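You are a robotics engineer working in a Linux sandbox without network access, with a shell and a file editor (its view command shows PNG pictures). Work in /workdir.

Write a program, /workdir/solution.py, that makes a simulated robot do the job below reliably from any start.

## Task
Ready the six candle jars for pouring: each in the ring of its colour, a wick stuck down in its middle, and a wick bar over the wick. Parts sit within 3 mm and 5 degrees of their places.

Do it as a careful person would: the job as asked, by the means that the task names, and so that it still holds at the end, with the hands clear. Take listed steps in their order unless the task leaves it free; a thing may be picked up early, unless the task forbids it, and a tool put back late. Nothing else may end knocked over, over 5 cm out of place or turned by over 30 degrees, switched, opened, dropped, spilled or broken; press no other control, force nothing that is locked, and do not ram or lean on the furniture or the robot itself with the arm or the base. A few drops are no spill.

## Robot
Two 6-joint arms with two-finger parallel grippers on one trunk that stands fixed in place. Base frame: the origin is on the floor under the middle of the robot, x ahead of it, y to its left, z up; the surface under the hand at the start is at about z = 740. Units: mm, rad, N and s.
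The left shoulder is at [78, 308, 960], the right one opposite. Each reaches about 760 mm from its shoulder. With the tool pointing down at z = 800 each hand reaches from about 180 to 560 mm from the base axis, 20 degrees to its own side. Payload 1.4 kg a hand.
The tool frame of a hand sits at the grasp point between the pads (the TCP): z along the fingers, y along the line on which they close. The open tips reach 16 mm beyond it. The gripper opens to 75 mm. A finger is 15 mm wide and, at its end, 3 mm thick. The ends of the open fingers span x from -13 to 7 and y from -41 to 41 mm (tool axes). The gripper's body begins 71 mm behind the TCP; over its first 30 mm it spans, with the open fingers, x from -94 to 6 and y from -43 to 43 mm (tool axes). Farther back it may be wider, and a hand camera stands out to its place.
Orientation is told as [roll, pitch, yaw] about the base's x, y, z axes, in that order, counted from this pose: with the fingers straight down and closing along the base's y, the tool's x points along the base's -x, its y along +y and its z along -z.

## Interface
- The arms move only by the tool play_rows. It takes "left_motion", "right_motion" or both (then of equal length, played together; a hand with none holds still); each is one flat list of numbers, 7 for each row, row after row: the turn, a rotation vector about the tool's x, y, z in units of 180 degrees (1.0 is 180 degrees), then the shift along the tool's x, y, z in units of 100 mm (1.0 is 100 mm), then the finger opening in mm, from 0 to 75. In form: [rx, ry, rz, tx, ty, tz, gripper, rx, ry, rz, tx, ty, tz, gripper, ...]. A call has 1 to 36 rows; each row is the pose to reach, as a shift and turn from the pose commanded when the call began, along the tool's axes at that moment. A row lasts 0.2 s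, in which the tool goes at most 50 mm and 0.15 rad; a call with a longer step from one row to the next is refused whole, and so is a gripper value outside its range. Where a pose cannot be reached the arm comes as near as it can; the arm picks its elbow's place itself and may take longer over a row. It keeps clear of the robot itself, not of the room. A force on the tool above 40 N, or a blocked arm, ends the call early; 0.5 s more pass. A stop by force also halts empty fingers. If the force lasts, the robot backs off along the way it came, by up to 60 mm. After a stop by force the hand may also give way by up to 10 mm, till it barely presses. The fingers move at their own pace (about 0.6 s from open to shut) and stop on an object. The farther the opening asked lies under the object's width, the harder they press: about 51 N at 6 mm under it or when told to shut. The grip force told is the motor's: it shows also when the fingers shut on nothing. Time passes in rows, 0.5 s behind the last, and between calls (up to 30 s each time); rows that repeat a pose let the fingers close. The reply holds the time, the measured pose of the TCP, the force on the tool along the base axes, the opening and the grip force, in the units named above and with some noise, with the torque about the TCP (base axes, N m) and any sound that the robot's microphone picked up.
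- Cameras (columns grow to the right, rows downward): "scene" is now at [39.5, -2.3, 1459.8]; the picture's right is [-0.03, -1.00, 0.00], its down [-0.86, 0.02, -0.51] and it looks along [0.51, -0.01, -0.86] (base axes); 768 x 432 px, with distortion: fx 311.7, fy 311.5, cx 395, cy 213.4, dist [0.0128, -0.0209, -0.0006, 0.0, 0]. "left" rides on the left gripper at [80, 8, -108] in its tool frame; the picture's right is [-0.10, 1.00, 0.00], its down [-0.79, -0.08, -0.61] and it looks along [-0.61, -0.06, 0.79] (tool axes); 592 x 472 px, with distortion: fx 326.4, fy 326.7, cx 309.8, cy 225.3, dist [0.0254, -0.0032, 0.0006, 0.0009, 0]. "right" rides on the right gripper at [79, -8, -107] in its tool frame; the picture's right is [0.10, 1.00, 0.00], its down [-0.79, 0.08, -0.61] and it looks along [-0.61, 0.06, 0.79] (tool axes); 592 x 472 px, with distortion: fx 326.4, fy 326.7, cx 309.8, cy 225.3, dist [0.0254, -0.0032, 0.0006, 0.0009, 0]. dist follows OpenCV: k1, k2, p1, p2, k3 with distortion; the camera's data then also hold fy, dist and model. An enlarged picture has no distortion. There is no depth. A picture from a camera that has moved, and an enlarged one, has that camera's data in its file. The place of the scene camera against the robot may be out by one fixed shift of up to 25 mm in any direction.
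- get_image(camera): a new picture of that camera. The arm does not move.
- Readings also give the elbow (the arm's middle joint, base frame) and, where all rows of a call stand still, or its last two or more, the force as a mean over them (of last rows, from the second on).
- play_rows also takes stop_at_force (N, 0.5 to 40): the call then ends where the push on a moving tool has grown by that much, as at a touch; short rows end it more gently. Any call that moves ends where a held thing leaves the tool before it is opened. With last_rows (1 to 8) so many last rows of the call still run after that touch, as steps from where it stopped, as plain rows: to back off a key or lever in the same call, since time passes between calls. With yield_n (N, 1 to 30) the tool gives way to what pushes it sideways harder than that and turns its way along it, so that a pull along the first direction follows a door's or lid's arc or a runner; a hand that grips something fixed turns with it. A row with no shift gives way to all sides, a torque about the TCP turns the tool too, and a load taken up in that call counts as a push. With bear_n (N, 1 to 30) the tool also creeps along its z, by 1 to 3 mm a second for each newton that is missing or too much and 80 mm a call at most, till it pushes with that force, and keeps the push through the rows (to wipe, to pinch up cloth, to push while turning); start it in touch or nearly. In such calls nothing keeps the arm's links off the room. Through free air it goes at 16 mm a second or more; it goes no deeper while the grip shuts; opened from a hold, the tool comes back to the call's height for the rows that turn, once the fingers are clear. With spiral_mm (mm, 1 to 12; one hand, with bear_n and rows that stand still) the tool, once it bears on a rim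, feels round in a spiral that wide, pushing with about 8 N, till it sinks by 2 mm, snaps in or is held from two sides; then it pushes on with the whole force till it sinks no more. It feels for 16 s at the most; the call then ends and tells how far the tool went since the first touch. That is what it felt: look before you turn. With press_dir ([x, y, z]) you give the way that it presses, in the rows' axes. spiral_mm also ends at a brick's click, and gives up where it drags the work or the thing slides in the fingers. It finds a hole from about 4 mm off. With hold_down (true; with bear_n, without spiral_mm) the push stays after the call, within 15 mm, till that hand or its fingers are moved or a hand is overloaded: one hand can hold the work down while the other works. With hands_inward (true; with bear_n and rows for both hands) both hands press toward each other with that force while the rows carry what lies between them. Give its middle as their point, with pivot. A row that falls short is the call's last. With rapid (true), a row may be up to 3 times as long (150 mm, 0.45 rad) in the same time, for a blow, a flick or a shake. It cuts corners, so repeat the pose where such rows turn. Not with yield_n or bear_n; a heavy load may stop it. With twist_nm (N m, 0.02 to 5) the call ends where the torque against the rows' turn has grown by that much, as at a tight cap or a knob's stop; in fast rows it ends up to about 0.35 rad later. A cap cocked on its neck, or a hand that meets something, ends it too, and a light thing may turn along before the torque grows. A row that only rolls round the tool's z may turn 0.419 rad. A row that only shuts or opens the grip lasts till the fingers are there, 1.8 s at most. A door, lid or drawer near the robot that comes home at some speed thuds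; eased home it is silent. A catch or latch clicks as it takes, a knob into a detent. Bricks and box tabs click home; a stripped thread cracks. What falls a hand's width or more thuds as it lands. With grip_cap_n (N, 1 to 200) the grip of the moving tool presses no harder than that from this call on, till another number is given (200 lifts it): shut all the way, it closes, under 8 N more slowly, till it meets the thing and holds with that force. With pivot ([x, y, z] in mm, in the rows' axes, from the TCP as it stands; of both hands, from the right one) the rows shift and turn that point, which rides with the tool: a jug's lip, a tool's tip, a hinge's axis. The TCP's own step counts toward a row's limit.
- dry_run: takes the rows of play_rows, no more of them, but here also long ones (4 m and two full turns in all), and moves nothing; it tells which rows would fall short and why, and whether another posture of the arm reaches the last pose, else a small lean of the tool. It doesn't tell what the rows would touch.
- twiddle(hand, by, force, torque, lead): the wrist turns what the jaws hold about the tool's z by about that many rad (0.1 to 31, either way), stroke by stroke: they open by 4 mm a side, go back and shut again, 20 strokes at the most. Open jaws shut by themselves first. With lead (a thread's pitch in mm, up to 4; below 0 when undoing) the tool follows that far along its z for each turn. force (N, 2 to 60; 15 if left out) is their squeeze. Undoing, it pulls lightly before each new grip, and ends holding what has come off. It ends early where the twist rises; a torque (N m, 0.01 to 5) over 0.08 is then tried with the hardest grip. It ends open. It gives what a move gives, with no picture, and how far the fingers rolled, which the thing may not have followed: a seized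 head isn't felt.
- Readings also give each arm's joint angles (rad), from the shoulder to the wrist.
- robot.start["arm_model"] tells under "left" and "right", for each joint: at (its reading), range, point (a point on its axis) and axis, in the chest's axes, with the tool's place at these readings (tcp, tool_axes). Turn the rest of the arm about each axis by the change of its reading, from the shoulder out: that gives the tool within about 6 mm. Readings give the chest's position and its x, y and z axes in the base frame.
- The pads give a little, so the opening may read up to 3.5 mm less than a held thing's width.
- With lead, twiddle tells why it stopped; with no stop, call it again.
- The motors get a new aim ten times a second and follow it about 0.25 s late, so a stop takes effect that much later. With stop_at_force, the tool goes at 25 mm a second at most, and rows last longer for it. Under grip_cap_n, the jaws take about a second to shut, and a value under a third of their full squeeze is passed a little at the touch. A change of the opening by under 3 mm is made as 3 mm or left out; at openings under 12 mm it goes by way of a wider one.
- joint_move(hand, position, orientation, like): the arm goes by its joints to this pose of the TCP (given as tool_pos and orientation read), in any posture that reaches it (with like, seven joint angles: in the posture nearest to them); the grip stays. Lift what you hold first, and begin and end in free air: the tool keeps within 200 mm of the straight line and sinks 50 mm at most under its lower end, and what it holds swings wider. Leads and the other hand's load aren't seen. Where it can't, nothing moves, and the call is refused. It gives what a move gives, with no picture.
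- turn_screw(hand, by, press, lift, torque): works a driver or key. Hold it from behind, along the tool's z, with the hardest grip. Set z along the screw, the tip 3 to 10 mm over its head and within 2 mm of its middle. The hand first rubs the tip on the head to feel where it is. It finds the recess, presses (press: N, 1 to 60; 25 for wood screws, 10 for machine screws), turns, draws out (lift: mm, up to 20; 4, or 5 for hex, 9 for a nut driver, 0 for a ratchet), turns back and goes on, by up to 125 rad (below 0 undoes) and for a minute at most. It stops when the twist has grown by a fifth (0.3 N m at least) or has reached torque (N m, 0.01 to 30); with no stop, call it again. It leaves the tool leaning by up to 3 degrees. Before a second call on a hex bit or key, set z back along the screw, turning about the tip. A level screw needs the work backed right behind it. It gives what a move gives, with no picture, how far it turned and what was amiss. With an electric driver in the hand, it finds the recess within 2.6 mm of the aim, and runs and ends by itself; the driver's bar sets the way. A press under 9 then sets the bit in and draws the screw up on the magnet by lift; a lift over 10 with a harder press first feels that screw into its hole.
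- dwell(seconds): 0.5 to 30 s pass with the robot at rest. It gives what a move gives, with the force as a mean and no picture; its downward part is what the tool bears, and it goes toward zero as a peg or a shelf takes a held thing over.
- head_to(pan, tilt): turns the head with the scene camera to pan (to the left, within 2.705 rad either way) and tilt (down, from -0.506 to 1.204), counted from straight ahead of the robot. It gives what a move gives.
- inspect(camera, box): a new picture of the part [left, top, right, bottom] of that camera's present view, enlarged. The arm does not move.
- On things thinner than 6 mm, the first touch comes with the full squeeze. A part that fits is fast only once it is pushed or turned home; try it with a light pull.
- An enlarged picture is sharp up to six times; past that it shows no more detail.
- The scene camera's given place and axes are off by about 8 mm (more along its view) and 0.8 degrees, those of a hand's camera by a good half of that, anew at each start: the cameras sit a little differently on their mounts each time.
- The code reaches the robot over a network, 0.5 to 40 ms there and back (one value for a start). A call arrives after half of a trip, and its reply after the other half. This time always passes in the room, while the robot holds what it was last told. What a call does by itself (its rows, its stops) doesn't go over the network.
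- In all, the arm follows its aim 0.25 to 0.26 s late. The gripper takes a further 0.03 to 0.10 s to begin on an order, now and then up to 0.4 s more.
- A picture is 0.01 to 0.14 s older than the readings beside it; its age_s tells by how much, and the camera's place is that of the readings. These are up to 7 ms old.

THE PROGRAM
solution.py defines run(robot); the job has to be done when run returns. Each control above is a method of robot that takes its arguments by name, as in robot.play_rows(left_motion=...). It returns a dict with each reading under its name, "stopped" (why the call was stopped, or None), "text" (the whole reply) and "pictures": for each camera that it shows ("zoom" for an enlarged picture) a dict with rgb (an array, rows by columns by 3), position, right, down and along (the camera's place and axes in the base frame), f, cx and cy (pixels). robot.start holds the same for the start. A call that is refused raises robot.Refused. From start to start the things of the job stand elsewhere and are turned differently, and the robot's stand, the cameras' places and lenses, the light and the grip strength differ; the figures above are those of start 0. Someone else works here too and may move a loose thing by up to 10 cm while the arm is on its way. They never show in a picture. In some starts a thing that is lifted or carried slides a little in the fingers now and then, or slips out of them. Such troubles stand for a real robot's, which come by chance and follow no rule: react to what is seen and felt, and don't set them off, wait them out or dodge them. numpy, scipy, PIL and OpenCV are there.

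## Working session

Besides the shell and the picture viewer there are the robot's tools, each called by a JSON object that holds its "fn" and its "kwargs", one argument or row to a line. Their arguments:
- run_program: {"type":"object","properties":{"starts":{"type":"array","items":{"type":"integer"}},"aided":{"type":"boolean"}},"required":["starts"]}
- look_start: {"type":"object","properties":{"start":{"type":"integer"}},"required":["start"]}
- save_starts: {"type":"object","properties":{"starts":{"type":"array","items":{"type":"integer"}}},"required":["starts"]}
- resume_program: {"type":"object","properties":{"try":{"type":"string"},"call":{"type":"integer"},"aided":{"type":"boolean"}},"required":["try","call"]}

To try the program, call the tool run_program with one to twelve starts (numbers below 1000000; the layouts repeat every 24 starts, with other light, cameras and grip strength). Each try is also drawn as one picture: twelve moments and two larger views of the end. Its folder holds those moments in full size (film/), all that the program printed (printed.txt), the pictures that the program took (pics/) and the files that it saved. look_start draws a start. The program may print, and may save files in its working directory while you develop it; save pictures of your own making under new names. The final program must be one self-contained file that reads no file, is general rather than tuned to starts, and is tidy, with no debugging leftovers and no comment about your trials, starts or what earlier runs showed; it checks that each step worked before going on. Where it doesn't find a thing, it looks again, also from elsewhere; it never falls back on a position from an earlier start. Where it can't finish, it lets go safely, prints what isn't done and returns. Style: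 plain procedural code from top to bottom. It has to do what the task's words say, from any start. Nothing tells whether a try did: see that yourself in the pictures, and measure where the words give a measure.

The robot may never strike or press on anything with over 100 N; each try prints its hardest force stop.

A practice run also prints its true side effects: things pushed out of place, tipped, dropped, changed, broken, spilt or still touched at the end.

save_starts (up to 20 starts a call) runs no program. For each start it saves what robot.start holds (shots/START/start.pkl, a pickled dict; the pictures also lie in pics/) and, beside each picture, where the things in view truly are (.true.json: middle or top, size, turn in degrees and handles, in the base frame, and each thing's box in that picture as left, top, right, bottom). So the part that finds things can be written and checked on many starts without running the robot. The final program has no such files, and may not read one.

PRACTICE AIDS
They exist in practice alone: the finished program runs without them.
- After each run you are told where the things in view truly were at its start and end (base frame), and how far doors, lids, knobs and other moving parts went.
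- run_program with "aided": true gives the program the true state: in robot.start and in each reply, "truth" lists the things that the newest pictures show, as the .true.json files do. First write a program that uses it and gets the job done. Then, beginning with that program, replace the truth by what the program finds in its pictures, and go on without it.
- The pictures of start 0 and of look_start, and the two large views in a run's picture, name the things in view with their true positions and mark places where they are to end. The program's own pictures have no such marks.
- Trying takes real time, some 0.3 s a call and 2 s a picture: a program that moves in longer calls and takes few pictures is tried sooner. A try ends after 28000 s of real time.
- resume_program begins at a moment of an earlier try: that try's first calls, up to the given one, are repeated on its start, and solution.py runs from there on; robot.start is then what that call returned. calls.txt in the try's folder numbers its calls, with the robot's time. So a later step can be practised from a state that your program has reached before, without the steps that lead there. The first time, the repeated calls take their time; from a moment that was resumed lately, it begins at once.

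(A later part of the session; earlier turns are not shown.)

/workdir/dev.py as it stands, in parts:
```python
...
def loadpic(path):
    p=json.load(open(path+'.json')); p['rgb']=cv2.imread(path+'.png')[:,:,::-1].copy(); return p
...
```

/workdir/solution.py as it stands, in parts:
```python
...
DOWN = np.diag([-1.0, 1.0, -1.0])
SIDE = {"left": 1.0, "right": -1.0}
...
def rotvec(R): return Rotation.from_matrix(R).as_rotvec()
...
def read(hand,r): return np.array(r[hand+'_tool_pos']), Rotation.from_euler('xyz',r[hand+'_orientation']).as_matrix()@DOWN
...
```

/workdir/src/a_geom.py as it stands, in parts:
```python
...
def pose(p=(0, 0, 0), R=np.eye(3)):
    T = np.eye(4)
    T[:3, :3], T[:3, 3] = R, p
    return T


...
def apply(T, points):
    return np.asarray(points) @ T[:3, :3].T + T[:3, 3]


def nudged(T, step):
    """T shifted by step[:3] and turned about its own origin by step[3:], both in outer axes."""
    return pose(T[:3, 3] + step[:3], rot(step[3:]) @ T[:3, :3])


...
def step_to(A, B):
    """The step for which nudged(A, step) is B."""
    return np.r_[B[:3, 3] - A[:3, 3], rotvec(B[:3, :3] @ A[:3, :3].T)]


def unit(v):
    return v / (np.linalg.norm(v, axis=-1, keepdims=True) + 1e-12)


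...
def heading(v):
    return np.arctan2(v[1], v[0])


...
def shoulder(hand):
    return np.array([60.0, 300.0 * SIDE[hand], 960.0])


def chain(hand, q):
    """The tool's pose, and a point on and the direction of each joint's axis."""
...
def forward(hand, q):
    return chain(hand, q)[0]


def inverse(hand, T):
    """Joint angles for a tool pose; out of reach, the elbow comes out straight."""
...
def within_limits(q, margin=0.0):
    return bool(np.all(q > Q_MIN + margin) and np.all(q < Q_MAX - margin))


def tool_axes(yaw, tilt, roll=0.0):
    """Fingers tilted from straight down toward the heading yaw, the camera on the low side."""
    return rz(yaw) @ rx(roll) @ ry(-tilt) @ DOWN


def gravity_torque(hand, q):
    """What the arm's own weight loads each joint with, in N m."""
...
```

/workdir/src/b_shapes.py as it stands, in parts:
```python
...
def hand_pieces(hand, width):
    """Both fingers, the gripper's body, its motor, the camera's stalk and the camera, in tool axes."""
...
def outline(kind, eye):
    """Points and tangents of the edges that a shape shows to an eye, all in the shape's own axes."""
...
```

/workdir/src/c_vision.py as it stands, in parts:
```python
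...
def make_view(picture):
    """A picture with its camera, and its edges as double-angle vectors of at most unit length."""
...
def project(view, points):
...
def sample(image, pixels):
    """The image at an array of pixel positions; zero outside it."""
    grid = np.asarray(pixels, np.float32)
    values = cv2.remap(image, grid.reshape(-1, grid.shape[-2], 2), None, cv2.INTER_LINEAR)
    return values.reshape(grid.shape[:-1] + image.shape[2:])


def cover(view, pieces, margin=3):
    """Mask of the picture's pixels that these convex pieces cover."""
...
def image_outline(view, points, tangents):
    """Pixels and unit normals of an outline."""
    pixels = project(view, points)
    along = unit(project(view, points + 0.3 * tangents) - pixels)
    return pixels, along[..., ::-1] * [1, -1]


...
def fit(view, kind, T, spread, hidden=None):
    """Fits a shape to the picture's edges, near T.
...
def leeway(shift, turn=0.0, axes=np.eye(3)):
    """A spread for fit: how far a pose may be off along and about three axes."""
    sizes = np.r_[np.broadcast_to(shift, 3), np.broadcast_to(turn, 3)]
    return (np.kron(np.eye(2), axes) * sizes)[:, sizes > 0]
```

View /workdir/v/a.png

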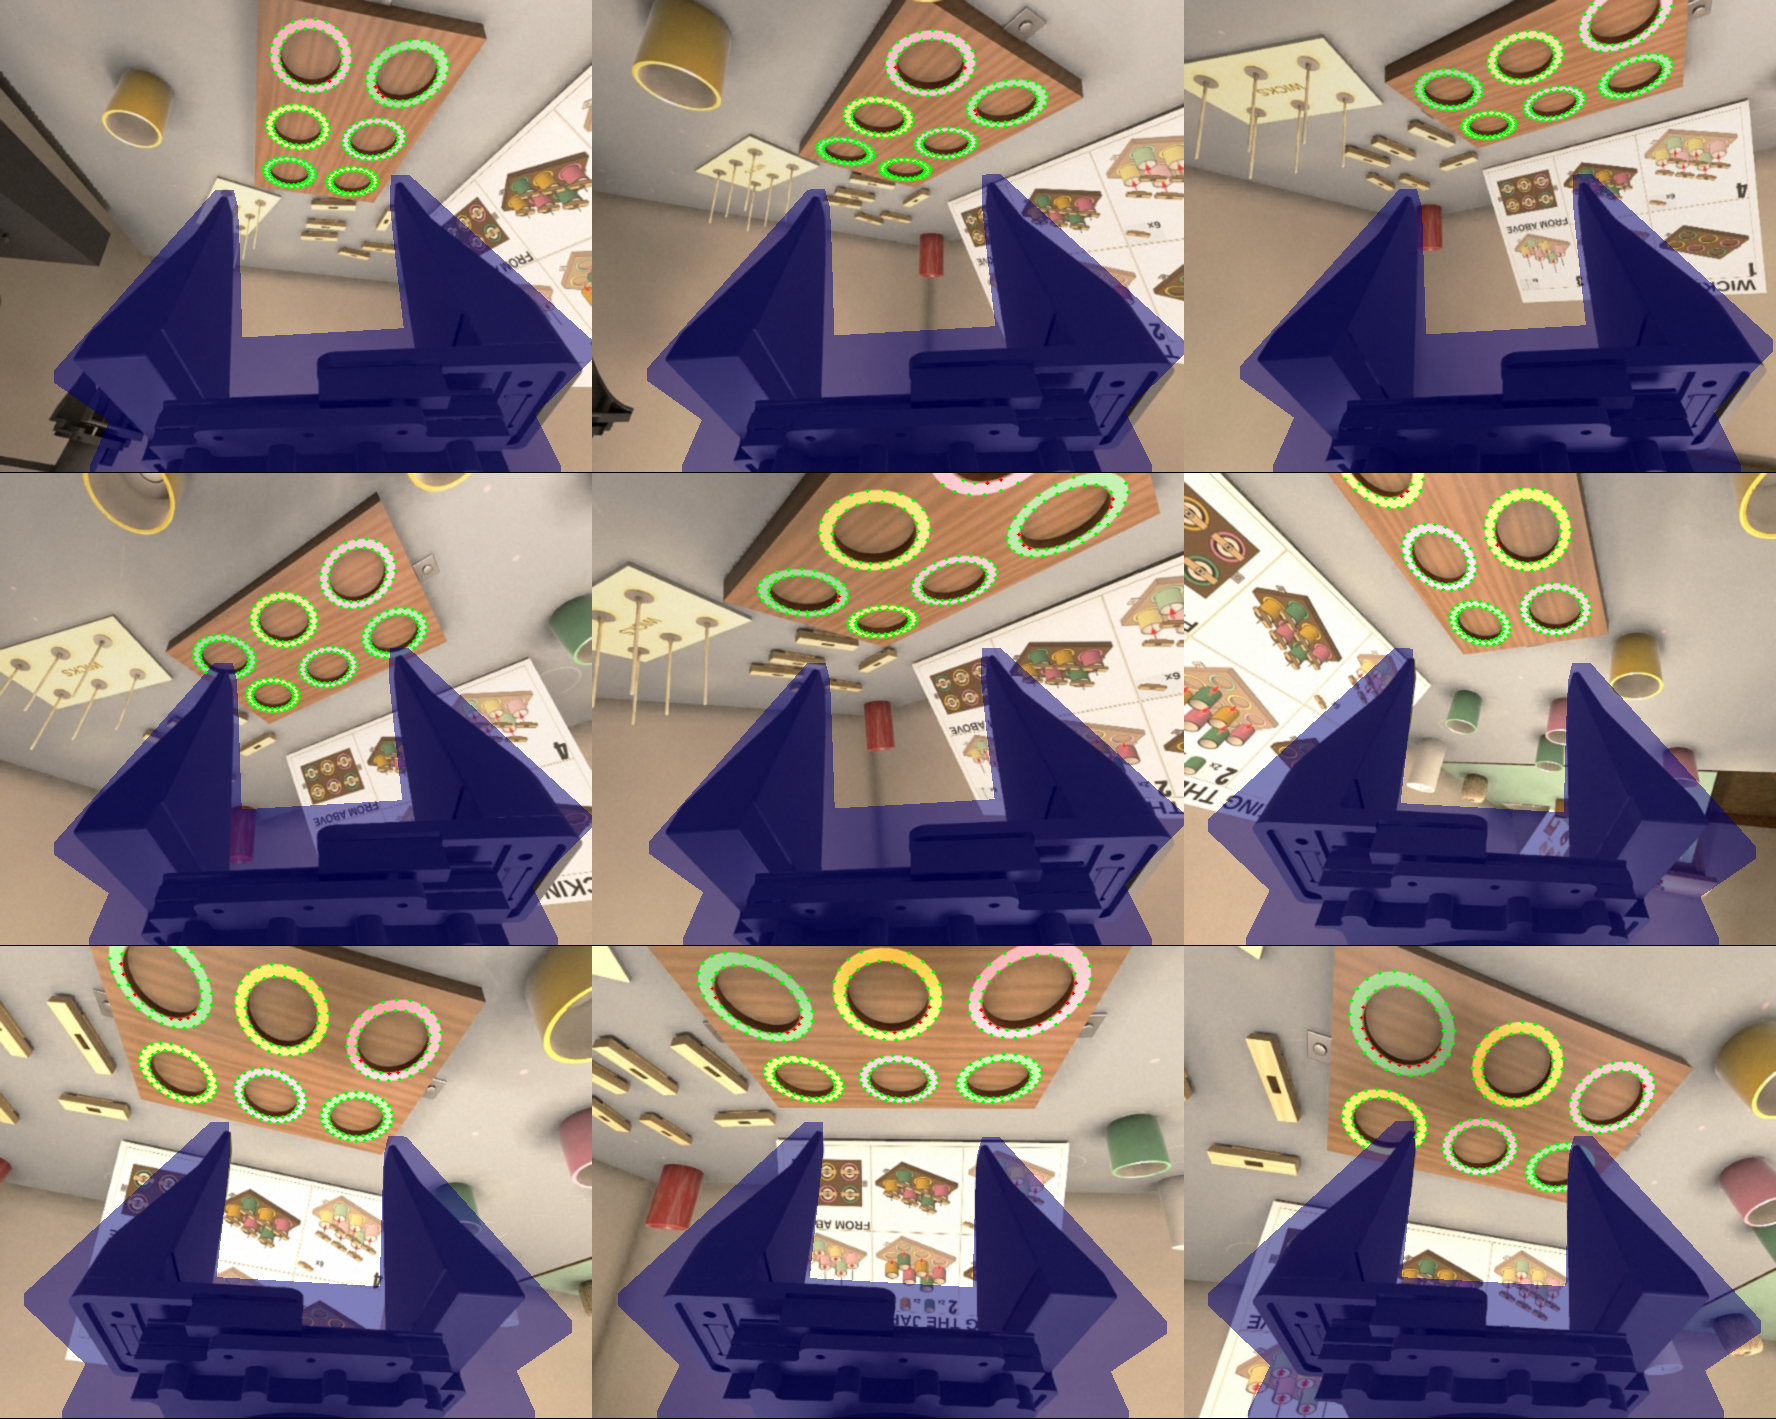

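```bash
cd /workdir/src && cat >> c_vision.py <<'EOF'
def scan(view, kind, R, places, blur):
    """How well the outline of a shape, turned by R, lies on the picture's edges at each of many places."""
    T = pose(places.mean(0), R)
    local, tangents = outline(kind, apply(inv(T), view.camera[:3, 3]))
    skip = max(1, len(local) // 70)
    local, tangents = local[::skip], tangents[::skip]
    n = image_outline(view, apply(T, local), tangents @ R.T)[1]
    double = np.c_[n[:, 0] ** 2 - n[:, 1] ** 2, 2 * n[:, 0] * n[:, 1]].astype(np.float32)
    edges = cv2.GaussianBlur(view.edges, (0, 0), blur) * max(1.0, blur / 1.2)
    return np.concatenate([(sample(edges, project(view, part[:, None] + local @ R.T)) * double).sum(2).mean(1)
                           for part in np.array_split(places, len(places) // 4000 + 1)])


def grid(low, high, spacing, z):
    x, y = np.meshgrid(np.arange(low[0], high[0], spacing), np.arange(low[1], high[1], spacing))
    return np.c_[x.ravel(), y.ravel(), np.full(x.size, z)]


EOF
cat > d_arm.py <<'EOF'
# ---------------------------------------------------------------- the arms
# An arm's calibration holds, in this order: shift and turn of its base, five joint offsets,
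# four joints' sag for each N m, shift and turn of its camera.

USUAL_CALIBRATION = np.r_[np.zeros(11), 0.65e-3, 1.1e-3, 5e-3, 18e-3, np.zeros(6)]
CALIBRATION_SCATTER = np.r_[[15.0] * 3, [1.5 * DEG] * 7, 3 * DEG, 0.4e-3, 0.7e-3, 4e-3, 10e-3, [6.0] * 3, [0.4 * DEG] * 3]
YAW_PLAY = 0.15 * DEG
# How far a joint's command runs ahead of its reading while it moves up, and while it moves down.
LEAD_UP = np.array([5, 13, 1, 7, 8, 8]) * 1e-3
LEAD_DOWN = np.array([-5, -22, -8, -6, -8, -8]) * 1e-3
OPEN = 75.0


class Trouble(Exception):
    """A step did not work out; the scene has to be looked at anew."""


def make_arm(robot, hand):
    arm = SimpleNamespace(robot=robot, hand=hand, calibration=USUAL_CALIBRATION.copy(), sightings=[], slack=0.0,
                          q=None, command=None, grip=OPEN, lead=np.array([LEAD_UP, LEAD_DOWN]))
    take_readings(arm, robot.start)
    return arm


def take_readings(arm, reply):
    R = Rotation.from_euler("xyz", reply[arm.hand + "_orientation"]).as_matrix() @ DOWN
    arm.reading = pose(reply[arm.hand + "_tool_pos"], R)
    q = inverse(arm.hand, arm.reading)
    if arm.q is not None:
        arm.slack = np.clip(arm.slack + q[0] - arm.q[0], -YAW_PLAY, YAW_PLAY)
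    arm.q, arm.width, arm.force = q, reply[arm.hand + "_width"], np.array(reply[arm.hand + "_wrist_force"])


def joint_errors(hand, q, calibration, slack):
    return np.r_[-slack, calibration[6:11]] + np.r_[0, calibration[11:15], 0] * gravity_torque(hand, q)


def base_error(hand, calibration):
    return nudged(pose(shoulder(hand)), calibration[:6]) @ pose(-shoulder(hand))


def true_pose(hand, q, calibration, slack):
    return base_error(hand, calibration) @ forward(hand, q + joint_errors(hand, q, calibration, slack))


def tool_pose(arm, q=None):
    """Where the tool truly is at these readings, or now."""
    return true_pose(arm.hand, arm.q if q is None else q, arm.calibration, arm.slack)


def joints_for(arm, T):
    """The readings at which the tool truly is at T."""
    q = inverse(arm.hand, inv(base_error(arm.hand, arm.calibration)) @ T)
    return q - joint_errors(arm.hand, q, arm.calibration, arm.slack) if q[2] > STRAIGHT else np.r_[q[:2], -np.pi, q[3:]]


def synchronise(arm):
    """Rows count from the last command; this makes that command known by going to where the arm is."""
    arm.command = np.clip(arm.q, Q_MIN + [0, 0, 0.1, 0, 0, 0], Q_MAX)
    T = forward(arm.hand, arm.command)
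    angles = Rotation.from_matrix(T[:3, :3] @ DOWN).as_euler("xyz")
    take_readings(arm, arm.robot.joint_move(hand=arm.hand, position=T[:3, 3].tolist(), orientation=angles.tolist()))


def play(arm, commands, **options):
    """Plays joint commands, one for each row."""
    for first in range(0, len(commands), 36):
        start, rows = inv(forward(arm.hand, arm.command)), []
        for q in commands[first:first + 36]:
            arm.command = np.clip(q, Q_MIN - 0.02, Q_MAX + 0.02)
            T = start @ forward(arm.hand, arm.command)
            rows += [*(rotvec(T[:3, :3]) / np.pi), *(T[:3, 3] / 100), arm.grip]
        reply = arm.robot.play_rows(**{arm.hand + "_motion": [float(v) for v in rows]}, **options)
        take_readings(arm, reply)
        LOG.append(("play", arm.hand, reply["time_s"], arm.command.copy(), arm.q.copy(), arm.force, arm.width, reply["stopped"], reply["text"][-300:]))  # DEV
        if reply["stopped"]:
            synchronise(arm)
            raise Trouble("the arm was stopped: %s" % reply["stopped"])


def eased(hand, path, pace):
    """Rows along a joint path that start and end softly; pace is the share of the top speed."""
    path = np.array(path)
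    fine = np.vstack([np.linspace(a, b, 6, endpoint=False) for a, b in zip(path, path[1:])] + [path[-1:]])
    poses = [forward(hand, q) for q in fine]
    steps = np.array([step_to(a, b) for a, b in zip(poses, poses[1:])])
    cost = np.maximum(np.linalg.norm(steps[:, :3], axis=1) / 46, np.linalg.norm(steps[:, 3:], axis=1) / 0.138)
    along = np.r_[0, np.cumsum(cost + 1e-9)]
    count = int(np.ceil(along[-1] / pace + min(2, 3 * along[-1])))
    speed = np.minimum(1, np.minimum(np.arange(count) + 1, count - np.arange(count)) / 3)
    marks = np.cumsum(speed) / speed.sum() * along[-1]
    return list(np.array([np.interp(marks, along, fine[:, j]) for j in range(6)]).T)


def follow(arm, legs, pace=1.0):
    """Moves along joint paths, leading each joint by its friction so that it ends on the mark."""
    rows, command, last = [], arm.command, arm.q
    for leg in legs:
        path = [command]
        for q in leg:
            moves = np.abs(q - last) > 1.5e-3
            lead = np.where(moves, np.where(q > last, LEAD_UP, LEAD_DOWN), command - q)
            command, last = q + lead, np.where(moves, q, last)
            path.append(command)
        rows += eased(arm.hand, path, pace)
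    play(arm, rows)


def straight(arm, A, B):
    """Joint path along the straight line between two tool poses."""
    step = step_to(A, B)
    count = int(max(np.linalg.norm(step[:3]) / 15, np.linalg.norm(step[3:]) / 0.15)) + 1
    return [joints_for(arm, nudged(A, step * (k + 1) / count)) for k in range(count)]


def set_grip(arm, width, **options):
    arm.grip = float(width)
    play(arm, [arm.command] * 2, **options)


def trim(arm, goal, point, tolerance, joints=(1, 3, 4), tries=7):
    """Brings a point that rides with the tool to its goal by few joints; the others stay stuck."""
    joints = list(joints)
    for _ in range(tries):
        now = tool_pose(arm)
        error = goal - apply(now, point)
        if np.all(np.abs(error) < tolerance):
            break
        _, origins, axes = chain(arm.hand, arm.q)
        rates = (np.cross(axes, apply(arm.reading, point) - origins)[joints] / tolerance).T
        best = None
        for subset in range(1, 2 ** len(joints)):
            used = np.array([subset >> k & 1 for k in range(len(joints))])
            change = np.linalg.solve((rates * used).T @ (rates * used) + 300 * np.eye(len(joints)), (rates * used).T @ (error / tolerance))
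            cost = np.sum((rates @ change - error / tolerance) ** 2) + 0.25 * used.sum() + 300 * change @ change
            if best is None or cost < best[0]:
                best = (cost, change)
        command, before = arm.command.copy(), arm.q
        for j, change in zip(joints, best[1]):
            if change:
                command[j] = arm.q[j] + change + arm.lead[int(change < 0), j]
        play(arm, eased(arm.hand, [arm.command, command], 0.3))
        for j, change in zip(joints, best[1]):
            if change:
                arm.lead[int(change < 0), j] = arm.command[j] - arm.q[j]
    return goal - apply(tool_pose(arm), point)


def park(arm):
    q = np.array([0.9 * SIDE[arm.hand], -0.2, 0.2, -0.25, 0, 0])
    if np.abs(arm.q - q).max() > 0.1:
        follow(arm, [[q]])


def camera_pose(arm, sighting, calibration):
    mount = sighting.mount @ nudged(pose(), calibration[15:])
    return true_pose(arm.hand, sighting.q, calibration, sighting.slack) @ mount


def look(arm):
    """A view from the hand's camera, with the hand itself masked."""
    picture = arm.robot.get_image(camera=arm.hand)["pictures"][arm.hand]
    view = make_view(picture)
    view.sighting = SimpleNamespace(q=arm.q, slack=arm.slack, mount=inv(arm.reading) @ view.given)
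    view.camera, view.tool = camera_pose(arm, view.sighting, arm.calibration), tool_pose(arm)
    view.masked = cover(view, [apply(view.tool, piece) for piece in hand_pieces(arm.hand, arm.width)[:3]])
    LOG.append(("look", arm.hand, picture, vars(view.sighting).copy(), view.camera, view.tool, arm.width))  # DEV
    return view


def calibrate(arm, board):
    """Fits the arm's calibration to all its sightings of the board."""
    def misfit(x):
        calibration = USUAL_CALIBRATION + x * CALIBRATION_SCATTER
        seen = [s.weight @ step_to(board, camera_pose(arm, s, calibration) @ s.board) for s in arm.sightings]
        return np.concatenate(seen + [x])

    result = least_squares(misfit, (arm.calibration - USUAL_CALIBRATION) / CALIBRATION_SCATTER, max_nfev=6)
    arm.calibration = USUAL_CALIBRATION + result.x * CALIBRATION_SCATTER
    return result.fun[:6 * len(arm.sightings)].reshape(-1, 6)


def swivel(view, T, shift, turn):
    """The leeway of a thing in a view whose camera may be shifted and turned."""
    spread = leeway(shift, turn)
    spread[:3, 3:] = np.cross(spread[3:, 3:].T, T[:3, 3] - view.camera[:3, 3]).T
    return spread


def board_viewpoints(arm, board, count):
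    """Joint angles, as unlike each other as can be, from which the hand's camera sees the board."""
    rng, found = np.random.default_rng(1), []
    for _ in range(1200):
        aim = apply(board, rng.uniform(-1, 1, 3) * [25, 60, 0])
        yaw = heading(aim - shoulder(arm.hand)) + rng.uniform(-85, 85) * DEG
        R = tool_axes(yaw, rng.uniform(0, 45) * DEG, rng.uniform(-12, 12) * DEG)
        T = pose(aim - R @ ([80, 0, -107] + rng.uniform(220, 340) * unit(np.array([-0.3, 0, 1]))), R)
        q = joints_for(arm, T)
        if within_limits(q, 0.12) and 900 < T[2, 3] and T[0, 3] < 600:
            found.append(q)
    found = np.array(found)
    scaled = (found - found.mean(0)) / found.std(0)
    chosen = [np.argmin((scaled ** 2).sum(1))]
    while len(chosen) < count:
        chosen.append(np.argmax(np.linalg.norm(scaled[:, None] - scaled[chosen], axis=2).min(1)))
    return sorted(found[chosen], key=lambda q: q[5])


def calibrate_arm(arm, board):
    for q in board_viewpoints(arm, board, 10):
        follow(arm, [[q]])
        view = look(arm)
        seen = fit(view, "board", board, swivel(view, board, 8.0, (3 if len(arm.sightings) < 2 else 1.5) * DEG))
        print(arm.hand, "board", seen.count, round(seen.support, 2), step_to(board, seen.pose) * [1, 1, 1, 57, 57, 57])  # DEV
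        if seen.count > 130 and seen.support > 0.75:
            scatter = np.linalg.inv(seen.information) + np.diag([0.3] * 3 + [0.05 * DEG] * 3) ** 2
            view.sighting.board = inv(view.camera) @ seen.pose
            view.sighting.weight = np.linalg.inv(np.linalg.cholesky(scatter))
            arm.sightings.append(view.sighting)
            calibrate(arm, board)
    park(arm)


EOF
cat > /workdir/build.py <<'EOF'
import sys,glob,re
src=''.join(open(f).read() for f in sorted(glob.glob('/workdir/src/[a-z]_*.py')))
extra=sys.argv[1] if len(sys.argv)>1 else None
if extra=='final':
    src=''.join(l for l in src.splitlines(True) if not l.rstrip().endswith('# DEV')).rstrip()+'\n'
else:
    src+='\nLOG=[]\nimport pickle,time\nnp.set_printoptions(precision=2,suppress=True,linewidth=190)\n'+open('/workdir/'+(extra or 'devrun.py')).read()
open('/workdir/solution.py','w').write(src); compile(src,'solution.py','exec'); print(len(src.splitlines()),'lines')
EOF
cd /workdir && cat > exp5.py <<'EOF'
def find_board(view):
    places = grid((380, -320), (680, 320), 4.0, BOARD_TOP)
    score = scan(view, "board", np.eye(3), places, 1.0)
    return fit(view, "board", pose(places[score.argmax()]), leeway((4, 4, 0), (0, 0, 2 * DEG)))
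def run(robot):
    T0=time.time()
    arms={h:make_arm(robot,h) for h in SIDE}
    for a in arms.values(): synchronise(a); park(a)
    robot.head_to(pan=0.0,tilt=0.98)
    pic=robot.get_image(camera='scene')['pictures']['scene']; LOG.append(('scene',pic))
    view=make_view(pic); b=find_board(view); print('board',b.pose[:3,3],heading(b.pose[:,0])/DEG,b.support); board=b.pose
    u,v=project(view,board[:3,3])
    boxes=[[u-80,v-45,u+80,v+45]]+[[x,y,x+256,y+144] for x in (150,390) for y in (85,190)]
    for bx in boxes:
        LOG.append(('zoom',robot.inspect(camera='scene',box=[int(k) for k in bx])['pictures']['zoom']))
    LOG.append(('board',board))
    for a in arms.values():
        calibrate_arm(a,board); print(calibrate(a,board).std(0))
        print(a.calibration/np.r_[1,1,1,[DEG]*8,[1e-3]*4,1,1,1,[DEG]*3])
    rng=np.random.default_rng(int(abs(board[1,3])*100))
    a=arms['right' if board[1,3]<-30 else 'left']; s=SIDE[a.hand]
    for trial in range(8):
        while True:
            p=np.array([rng.choice([479,571]),s*rng.uniform(-100,200),930.]); az=heading(p-shoulder(a.hand))
            R=tool_axes(az,rng.uniform(20,50)*DEG) if trial%2 else tool_axes(-s*np.pi/2,35*DEG,s*-rng.uniform(0,8)*DEG)
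            q=joints_for(a,pose(p+[0,0,30],R))
            if within_limits(q): break
        follow(a,[[q]]); follow(a,[straight(a,pose(p+[0,0,30],R),pose(p,R))],0.4); a.lead=np.array([LEAD_UP,LEAD_DOWN])
        e0=p-tool_pose(a)[:3,3]; out=[]
        for dz in (0,6,12,18):
            n=len(LOG); e=trim(a,p-[0,0,dz],np.zeros(3),np.array([.4,.4,1.2])); out.append((len(LOG)-n,round(np.hypot(*e[:2]),1)))
        print(trial,'bend',round((a.q[2]-STRAIGHT)/DEG),e0,[(n,float(e)) for n,e in out],step_to(pose(p,R),tool_pose(a))[3:]/DEG)
    print(time.time()-T0)
    pickle.dump(LOG,open('log.pkl','wb'))
EOF
python3 build.py exp5.py && cat > t2.py <<'EOF'
from dev import *
exec(open('exp5.py').read())
for i in (0,2,6,15,18,20):
    v=make_view(loadpic(f'shots/{i}/pics/000_scene')); t=time.time(); b=find_board(v); print(i,b.pose[:3,3],heading(b.pose[:,0])/DEG,b.support,time.time()-t)
for h in SIDE:
  for y in (-150,100):
    a=SimpleNamespace(hand=h,calibration=USUAL_CALIBRATION,slack=0); t=time.time()
    qs=board_viewpoints(a,pose([525,y,760]),10); print(h,y,time.time()-t); print(np.array(qs).T/DEG)
print(len(eased('left',[qs[0],qs[1]],1)),len(eased('left',[qs[0],qs[0]+.01],.3)),len(eased('left',[qs[0],qs[0]],.3)))
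EOF
python3 t2.py
```

```text
680 lines
0 [ 538.12 -115.12  760.  ] 0.8773079687333025 0.8229166666666666 0.257049560546875
2 [509.71  97.72 760.  ] 0.22582511154264745 0.9895833333333334 0.23710131645202637
6 [570.32 -64.48 760.  ] 0.1449291209334889 1.0 0.245225191116333
15 [517.11 -51.07 760.  ] -0.1205497121749206 1.0 0.2391364574432373
18 [514.98  55.47 760.  ] -0.5069626801686057 0.8055555555555556 0.23676490783691406
20 [ 509.69 -125.61  760.  ] -0.4577819306861545 0.625 0.2373199462890625
left -150 0.23412036895751953
[[-31.15 -40.67 -24.05 -31.36 -36.06 -41.84 -55.57 -55.43 -48.44 -64.15]
 [ 60.1   59.91  43.48  18.58  28.07  41.75  23.47  41.64  58.25  51.5 ]
 [-58.11 -54.69 -24.4   18.14  -4.71 -29.94   8.18 -25.32 -60.79 -39.64]
 [-17.81 -38.39 -46.32 -79.29 -57.69 -42.96 -68.02 -43.88 -25.72 -23.33]
 [-26.02 -13.27 -29.99 -15.7   -9.66  -8.09  23.11  27.05   5.23  41.84]
 [-82.65 -34.59 -32.61 -24.01 -19.41  -6.03  14.39  26.47  32.58  86.47]]
left 100 0.32189393043518066
[[  1.7  -24.06   3.33  -4.85 -20.38 -20.38 -23.64 -49.48 -51.43 -37.61]
 [ 41.72  45.24  18.8   -6.3   13.14  28.68  58.13  12.54  49.49  29.79]
 [-25.34 -33.67  13.94  46.16  19.15 -16.29 -56.91  22.46 -35.93 -13.92]
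 [-16.35 -18.41 -57.31 -81.38 -64.93 -32.84 -13.   -56.42 -14.76 -30.4 ]
 [-39.23  -6.68 -31.98 -18.3    5.29  -8.17   2.63  38.05  43.46  18.39]
 [-96.17 -83.48 -37.52 -27.09  -2.39   4.26  28.96  70.42  72.29  76.13]]
right -150 0.33570003509521484
[[ 44.7   41.84   6.14  34.6   11.41  16.67   2.37  -7.8  -13.2   16.64]
 [ 38.28  23.21  55.87  -2.32   2.32  26.74  30.08   9.3   42.45  41.55]
 [-19.53   7.8  -51.47  42.54  27.69  -8.54  -4.3   26.31 -23.49 -39.52]
 [-18.   -56.25 -12.31 -81.95 -63.79 -35.11 -43.5  -55.97 -18.53 -11.38]
 [-39.21 -31.51   2.18 -17.77  11.38  -2.46  32.22  38.54  43.45   7.76]
 [-97.27 -36.3  -32.73 -26.46  -4.19  -2.03  63.8   72.11  74.61  78.96]]
right 100 0.252086877822876
[[ 52.37  60.07  51.3   48.39  36.71  42.78  33.11  28.74  23.13  23.32]
 [ 31.52  57.74  25.54  44.12  38.61  50.76  51.51  18.43  32.92  52.26]
 [-12.36 -53.61   8.16 -28.47 -18.96 -53.48 -42.78  17.19  -6.32 -44.34]
 [-41.   -19.82 -76.46 -44.63 -52.72 -17.91 -35.74 -73.63 -52.35 -22.75]
 [-27.25 -38.86 -15.22 -14.2    8.88  -7.88  18.12  16.43  35.67  38.  ]
 [-63.5  -58.93 -23.46 -16.66   2.35   5.06  31.01  37.62  63.43  79.27]]
5 2 1
```

```bash
cd /workdir && sed -i 's/leeway((4, 4, 0), (0, 0, 2 \* DEG)))/leeway((4, 4, 10), (0, 0, 2 * DEG)))/; s/board=b.pose$/board=pose(np.r_[b.pose[:2,3],760],b.pose[:3,:3])/' exp5.py && python3 build.py exp5.py
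```

```text
680 lines
```

{"fn": "run_program", "kwargs": {
  "starts": [0,2]
}}

```text
start 0: the program ran to its end; ended at 256 s after 224 calls; force stops 0; side effects: none; picture: runs/011_start0/film.png
truly, at the start (base frame, mm): candle jar middle [517.0, 211.0, 770.0], turned -45.0 degrees; tabbed wick middle [377.0, -306.0, 789.0], turned -108.0 degrees; wick bar middle [559.0, -293.0, 747.0], turned 13.0 degrees; candle jar middle [303.0, -108.0, 770.0], turned 122.0 degrees; tabbed wick middle [359.0, -363.0, 789.0], turned -108.0 degrees; wick bar middle [562.0, -372.0, 747.0], turned 5.0 degrees; candle jar middle [685.0, 166.0, 770.0], turned -120.0 degrees; tabbed wick middle [340.0, -420.0, 789.0], turned -108.0 degrees; wick bar middle [663.0, -318.0, 747.0], turned -85.0 degrees; candle jar middle [578.0, 342.0, 770.0], turned -28.0 degrees; tabbed wick middle [434.0, -324.0, 789.0], turned -108.0 degrees; wick bar middle [560.0, -430.0, 747.0], turned 10.0 degrees; candle jar middle [350.0, 404.0, 770.0], turned -88.0 degrees; tabbed wick middle [416.0, -381.0, 789.0], turned -108.0 degrees; wick bar middle [656.0, -503.0, 747.0], turned -13.0 degrees; candle jar middle [402.0, 80.0, 770.0], turned 150.0 degrees
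truly, at the end (base frame, mm): candle jar middle [517.0, 211.0, 770.0], turned -45.0 degrees; tabbed wick middle [377.0, -306.0, 789.0], turned -108.0 degrees; wick bar middle [559.0, -293.0, 747.0], turned 13.0 degrees; candle jar middle [303.0, -108.0, 770.0], turned 122.0 degrees; tabbed wick middle [359.0, -363.0, 789.0], turned -108.0 degrees; wick bar middle [562.0, -372.0, 747.0], turned 5.0 degrees; candle jar middle [685.0, 166.0, 770.0], turned -120.0 degrees; tabbed wick middle [340.0, -420.0, 789.0], turned -108.0 degrees; wick bar middle [663.0, -318.0, 747.0], turned -85.0 degrees; candle jar middle [578.0, 342.0, 770.0], turned -28.0 degrees; tabbed wick middle [434.0, -324.0, 789.0], turned -108.0 degrees; wick bar middle [560.0, -430.0, 747.0], turned 10.0 degrees; candle jar middle [350.0, 404.0, 770.0], turned -88.0 degrees; tabbed wick middle [416.0, -381.0, 789.0], turned -108.0 degrees; wick bar middle [656.0, -503.0, 747.0], turned -13.0 degrees; candle jar middle [402.0, 80.0, 770.0], turned 150.0 degrees
board [ 525.38 -114.35  777.97] 0.9347515791943252 1.0
left board 288 0.99 [-5.32 -3.25 -1.78 -0.85 -0.75 -1.24]
left board 192 0.98 [-0.16 -0.14  1.72 -0.35 -0.17  0.2 ]
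left board 284 0.98 [ 0.71  2.    1.17  0.09 -0.08  0.04]
left board 288 1.0 [-1.47  0.71 -0.99  0.06  0.02 -0.03]
left board 238 0.96 [-1.08  0.67 -1.45  0.16  0.24 -0.06]
left board 212 0.96 [ 0.67  0.22 -0.45  0.16  0.2   0.03]
left board 286 0.99 [ 0.46  0.39  0.45 -0.11  0.09  0.04]
left board 269 0.97 [ 0.05 -0.6  -1.25  0.1   0.16 -0.02]
left board 251 0.93 [ 1.48 -0.2   0.26  0.07 -0.06  0.02]
left board 268 0.97 [ 0.11 -0.11  1.01 -0.07  0.12  0.07]
[0.98 0.55 1.62 0.64 0.52 0.42]
[ 3.95 -9.33  1.28  0.3  -0.44  0.65  0.56 -0.22  1.11  0.31  0.67  0.15  0.2   3.63 19.42 -0.28 -0.22 -2.66 -0.01 -0.15 -0.11]
right board 271 0.91 [ -1.68  -8.58 -10.86   2.08   0.1   -4.63]
right board 265 0.89 [-1.17  4.95 -7.03 -0.4   0.48 -0.12]
right board 209 0.96 [ 3.47  1.48  1.23 -0.16 -0.02 -0.03]
right board 250 0.96 [-0.52  0.13 -0.47 -0.1   0.01 -0.  ]
right board 262 0.96 [-0.96  0.06 -0.04 -0.04  0.12  0.01]
right board 227 0.93 [0.02 0.64 1.1  0.03 0.02 0.18]
right board 212 0.98 [ 0.05 -1.44 -0.03 -0.14  0.07 -0.01]
right board 248 0.96 [ 0.51 -0.58  0.09 -0.14 -0.04  0.07]
right board 280 0.96 [-0.26 -0.58 -0.37 -0.14  0.06 -0.06]
right board 174 0.88 [-0.13 -0.45  0.   -0.1   0.03 -0.06]
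[0.52 0.83 0.84 0.47 0.3  0.53]
[  5.56  -7.69   1.47  -0.18  -0.96   0.93   0.24   0.2   -1.17  -0.3    4.57   0.36   1.39   6.42  20.14  -0.24  -1.84 -12.52  -0.4    0.15   0.01]
0 bend 35 [-1.26 -1.   -3.86] [(7, 0.9), (7, 0.8), (5, 0.4), (7, 0.2)] [-1.42  0.91  0.53]
1 bend 52 [-1.68 -0.18 -6.46] [(3, 0.4), (2, 0.5), (1, 0.1), (5, 0.1)] [ 0.2   1.79 -0.21]
2 bend 55 [-1.74  0.95 -2.04] [(1, 0.3), (7, 0.8), (4, 0.4), (1, 0.3)] [0.01 1.99 0.03]
3 bend 29 [-0.96 -0.93 -2.72] [(7, 1.2), (7, 0.8), (7, 0.6), (7, 0.8)] [-1.12  0.83 -0.77]
4 bend 47 [-2.98  0.03 -6.7 ] [(7, 0.8), (2, 0.4), (7, 0.6), (7, 0.4)] [-0.08  2.19  0.04]
5 bend 91 [-2.05 -0.95 -2.63] [(6, 0.5), (5, 0.3), (4, 0.3), (1, 0.1)] [-1.39  1.52  0.21]
6 bend 50 [-1.92 -0.81 -2.96] [(6, 0.3), (7, 0.5), (3, 0.4), (2, 0.3)] [ 0.23  2.13 -0.07]
7 bend 59 [-1.9   0.63 -2.79] [(4, 0.1), (6, 0.2), (3, 0.3), (7, 0.5)] [0.07 1.81 0.37]
343.8320951461792

start 2: the program crashed; ended at 8 s after 5 calls; force stops 0; side effects: none; picture: runs/011_start2/film.png
truly, at the start (base frame, mm): candle jar middle [728.0, 355.0, 770.0], turned 6.0 degrees; tabbed wick middle [324.0, -126.0, 789.0], turned -67.0 degrees; wick bar middle [539.0, -123.0, 747.0], turned 4.0 degrees; candle jar middle [338.0, 301.0, 770.0], turned 117.0 degrees; tabbed wick middle [348.0, -181.0, 789.0], turned -67.0 degrees; wick bar middle [616.0, -125.0, 747.0], turned -101.0 degrees; candle jar middle [328.0, 182.0, 770.0], turned -166.0 degrees; tabbed wick middle [372.0, -236.0, 789.0], turned -67.0 degrees; wick bar middle [553.0, -237.0, 747.0], turned 18.0 degrees; candle jar middle [628.0, 404.0, 770.0], turned -118.0 degrees; tabbed wick middle [379.0, -102.0, 789.0], turned -67.0 degrees; wick bar middle [703.0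, -222.0, 747.0], turned -156.0 degrees; candle jar middle [526.0, 295.0, 770.0], turned -35.0 degrees; tabbed wick middle [403.0, -157.0, 789.0], turned -67.0 degrees; wick bar middle [517.0, -340.0, 747.0], turned -156.0 degrees; candle jar middle [501.0, 490.0, 770.0], turned 169.0 degrees
truly, at the end (base frame, mm): candle jar middle [728.0, 355.0, 770.0], turned 6.0 degrees; tabbed wick middle [324.0, -126.0, 789.0], turned -67.0 degrees; wick bar middle [539.0, -123.0, 747.0], turned 4.0 degrees; candle jar middle [338.0, 301.0, 770.0], turned 117.0 degrees; tabbed wick middle [348.0, -181.0, 789.0], turned -67.0 degrees; wick bar middle [616.0, -125.0, 747.0], turned -101.0 degrees; candle jar middle [328.0, 182.0, 770.0], turned -166.0 degrees; tabbed wick middle [372.0, -236.0, 789.0], turned -67.0 degrees; wick bar middle [553.0, -237.0, 747.0], turned 18.0 degrees; candle jar middle [628.0, 404.0, 770.0], turned -118.0 degrees; tabbed wick middle [379.0, -102.0, 789.0], turned -67.0 degrees; wick bar middle [703.0, -222.0, 747.0], turned -156.0 degrees; candle jar middle [526.0, 295.0, 770.0], turned -35.0 degrees; tabbed wick middle [403.0, -157.0, 789.0], turned -67.0 degrees; wick bar middle [517.0, -340.0, 747.0], turned -156.0 degrees; candle jar middle [501.0, 490.0, 770.0], turned 169.0 degrees
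Traceback (most recent call last):
  File "solution.py", line 654, in run
    for a in arms.values(): synchronise(a); park(a)
                                            ~~~~^^^
  File "solution.py", line 571, in park
    follow(arm, [[q]])
    ~~~~~~^^^^^^^^^^^^
  File "solution.py", line 525, in follow
    play(arm, rows)
    ~~~~^^^^^^^^^^^
  File "solution.py", line 497, in play
    raise Trouble("the arm was stopped: %s" % reply["stopped"])
<run_path>.Trouble: the arm was stopped: stopped in row 12 (right hand): the arm was blocked (hand on something outside); the commanded pose is now the measured one
```

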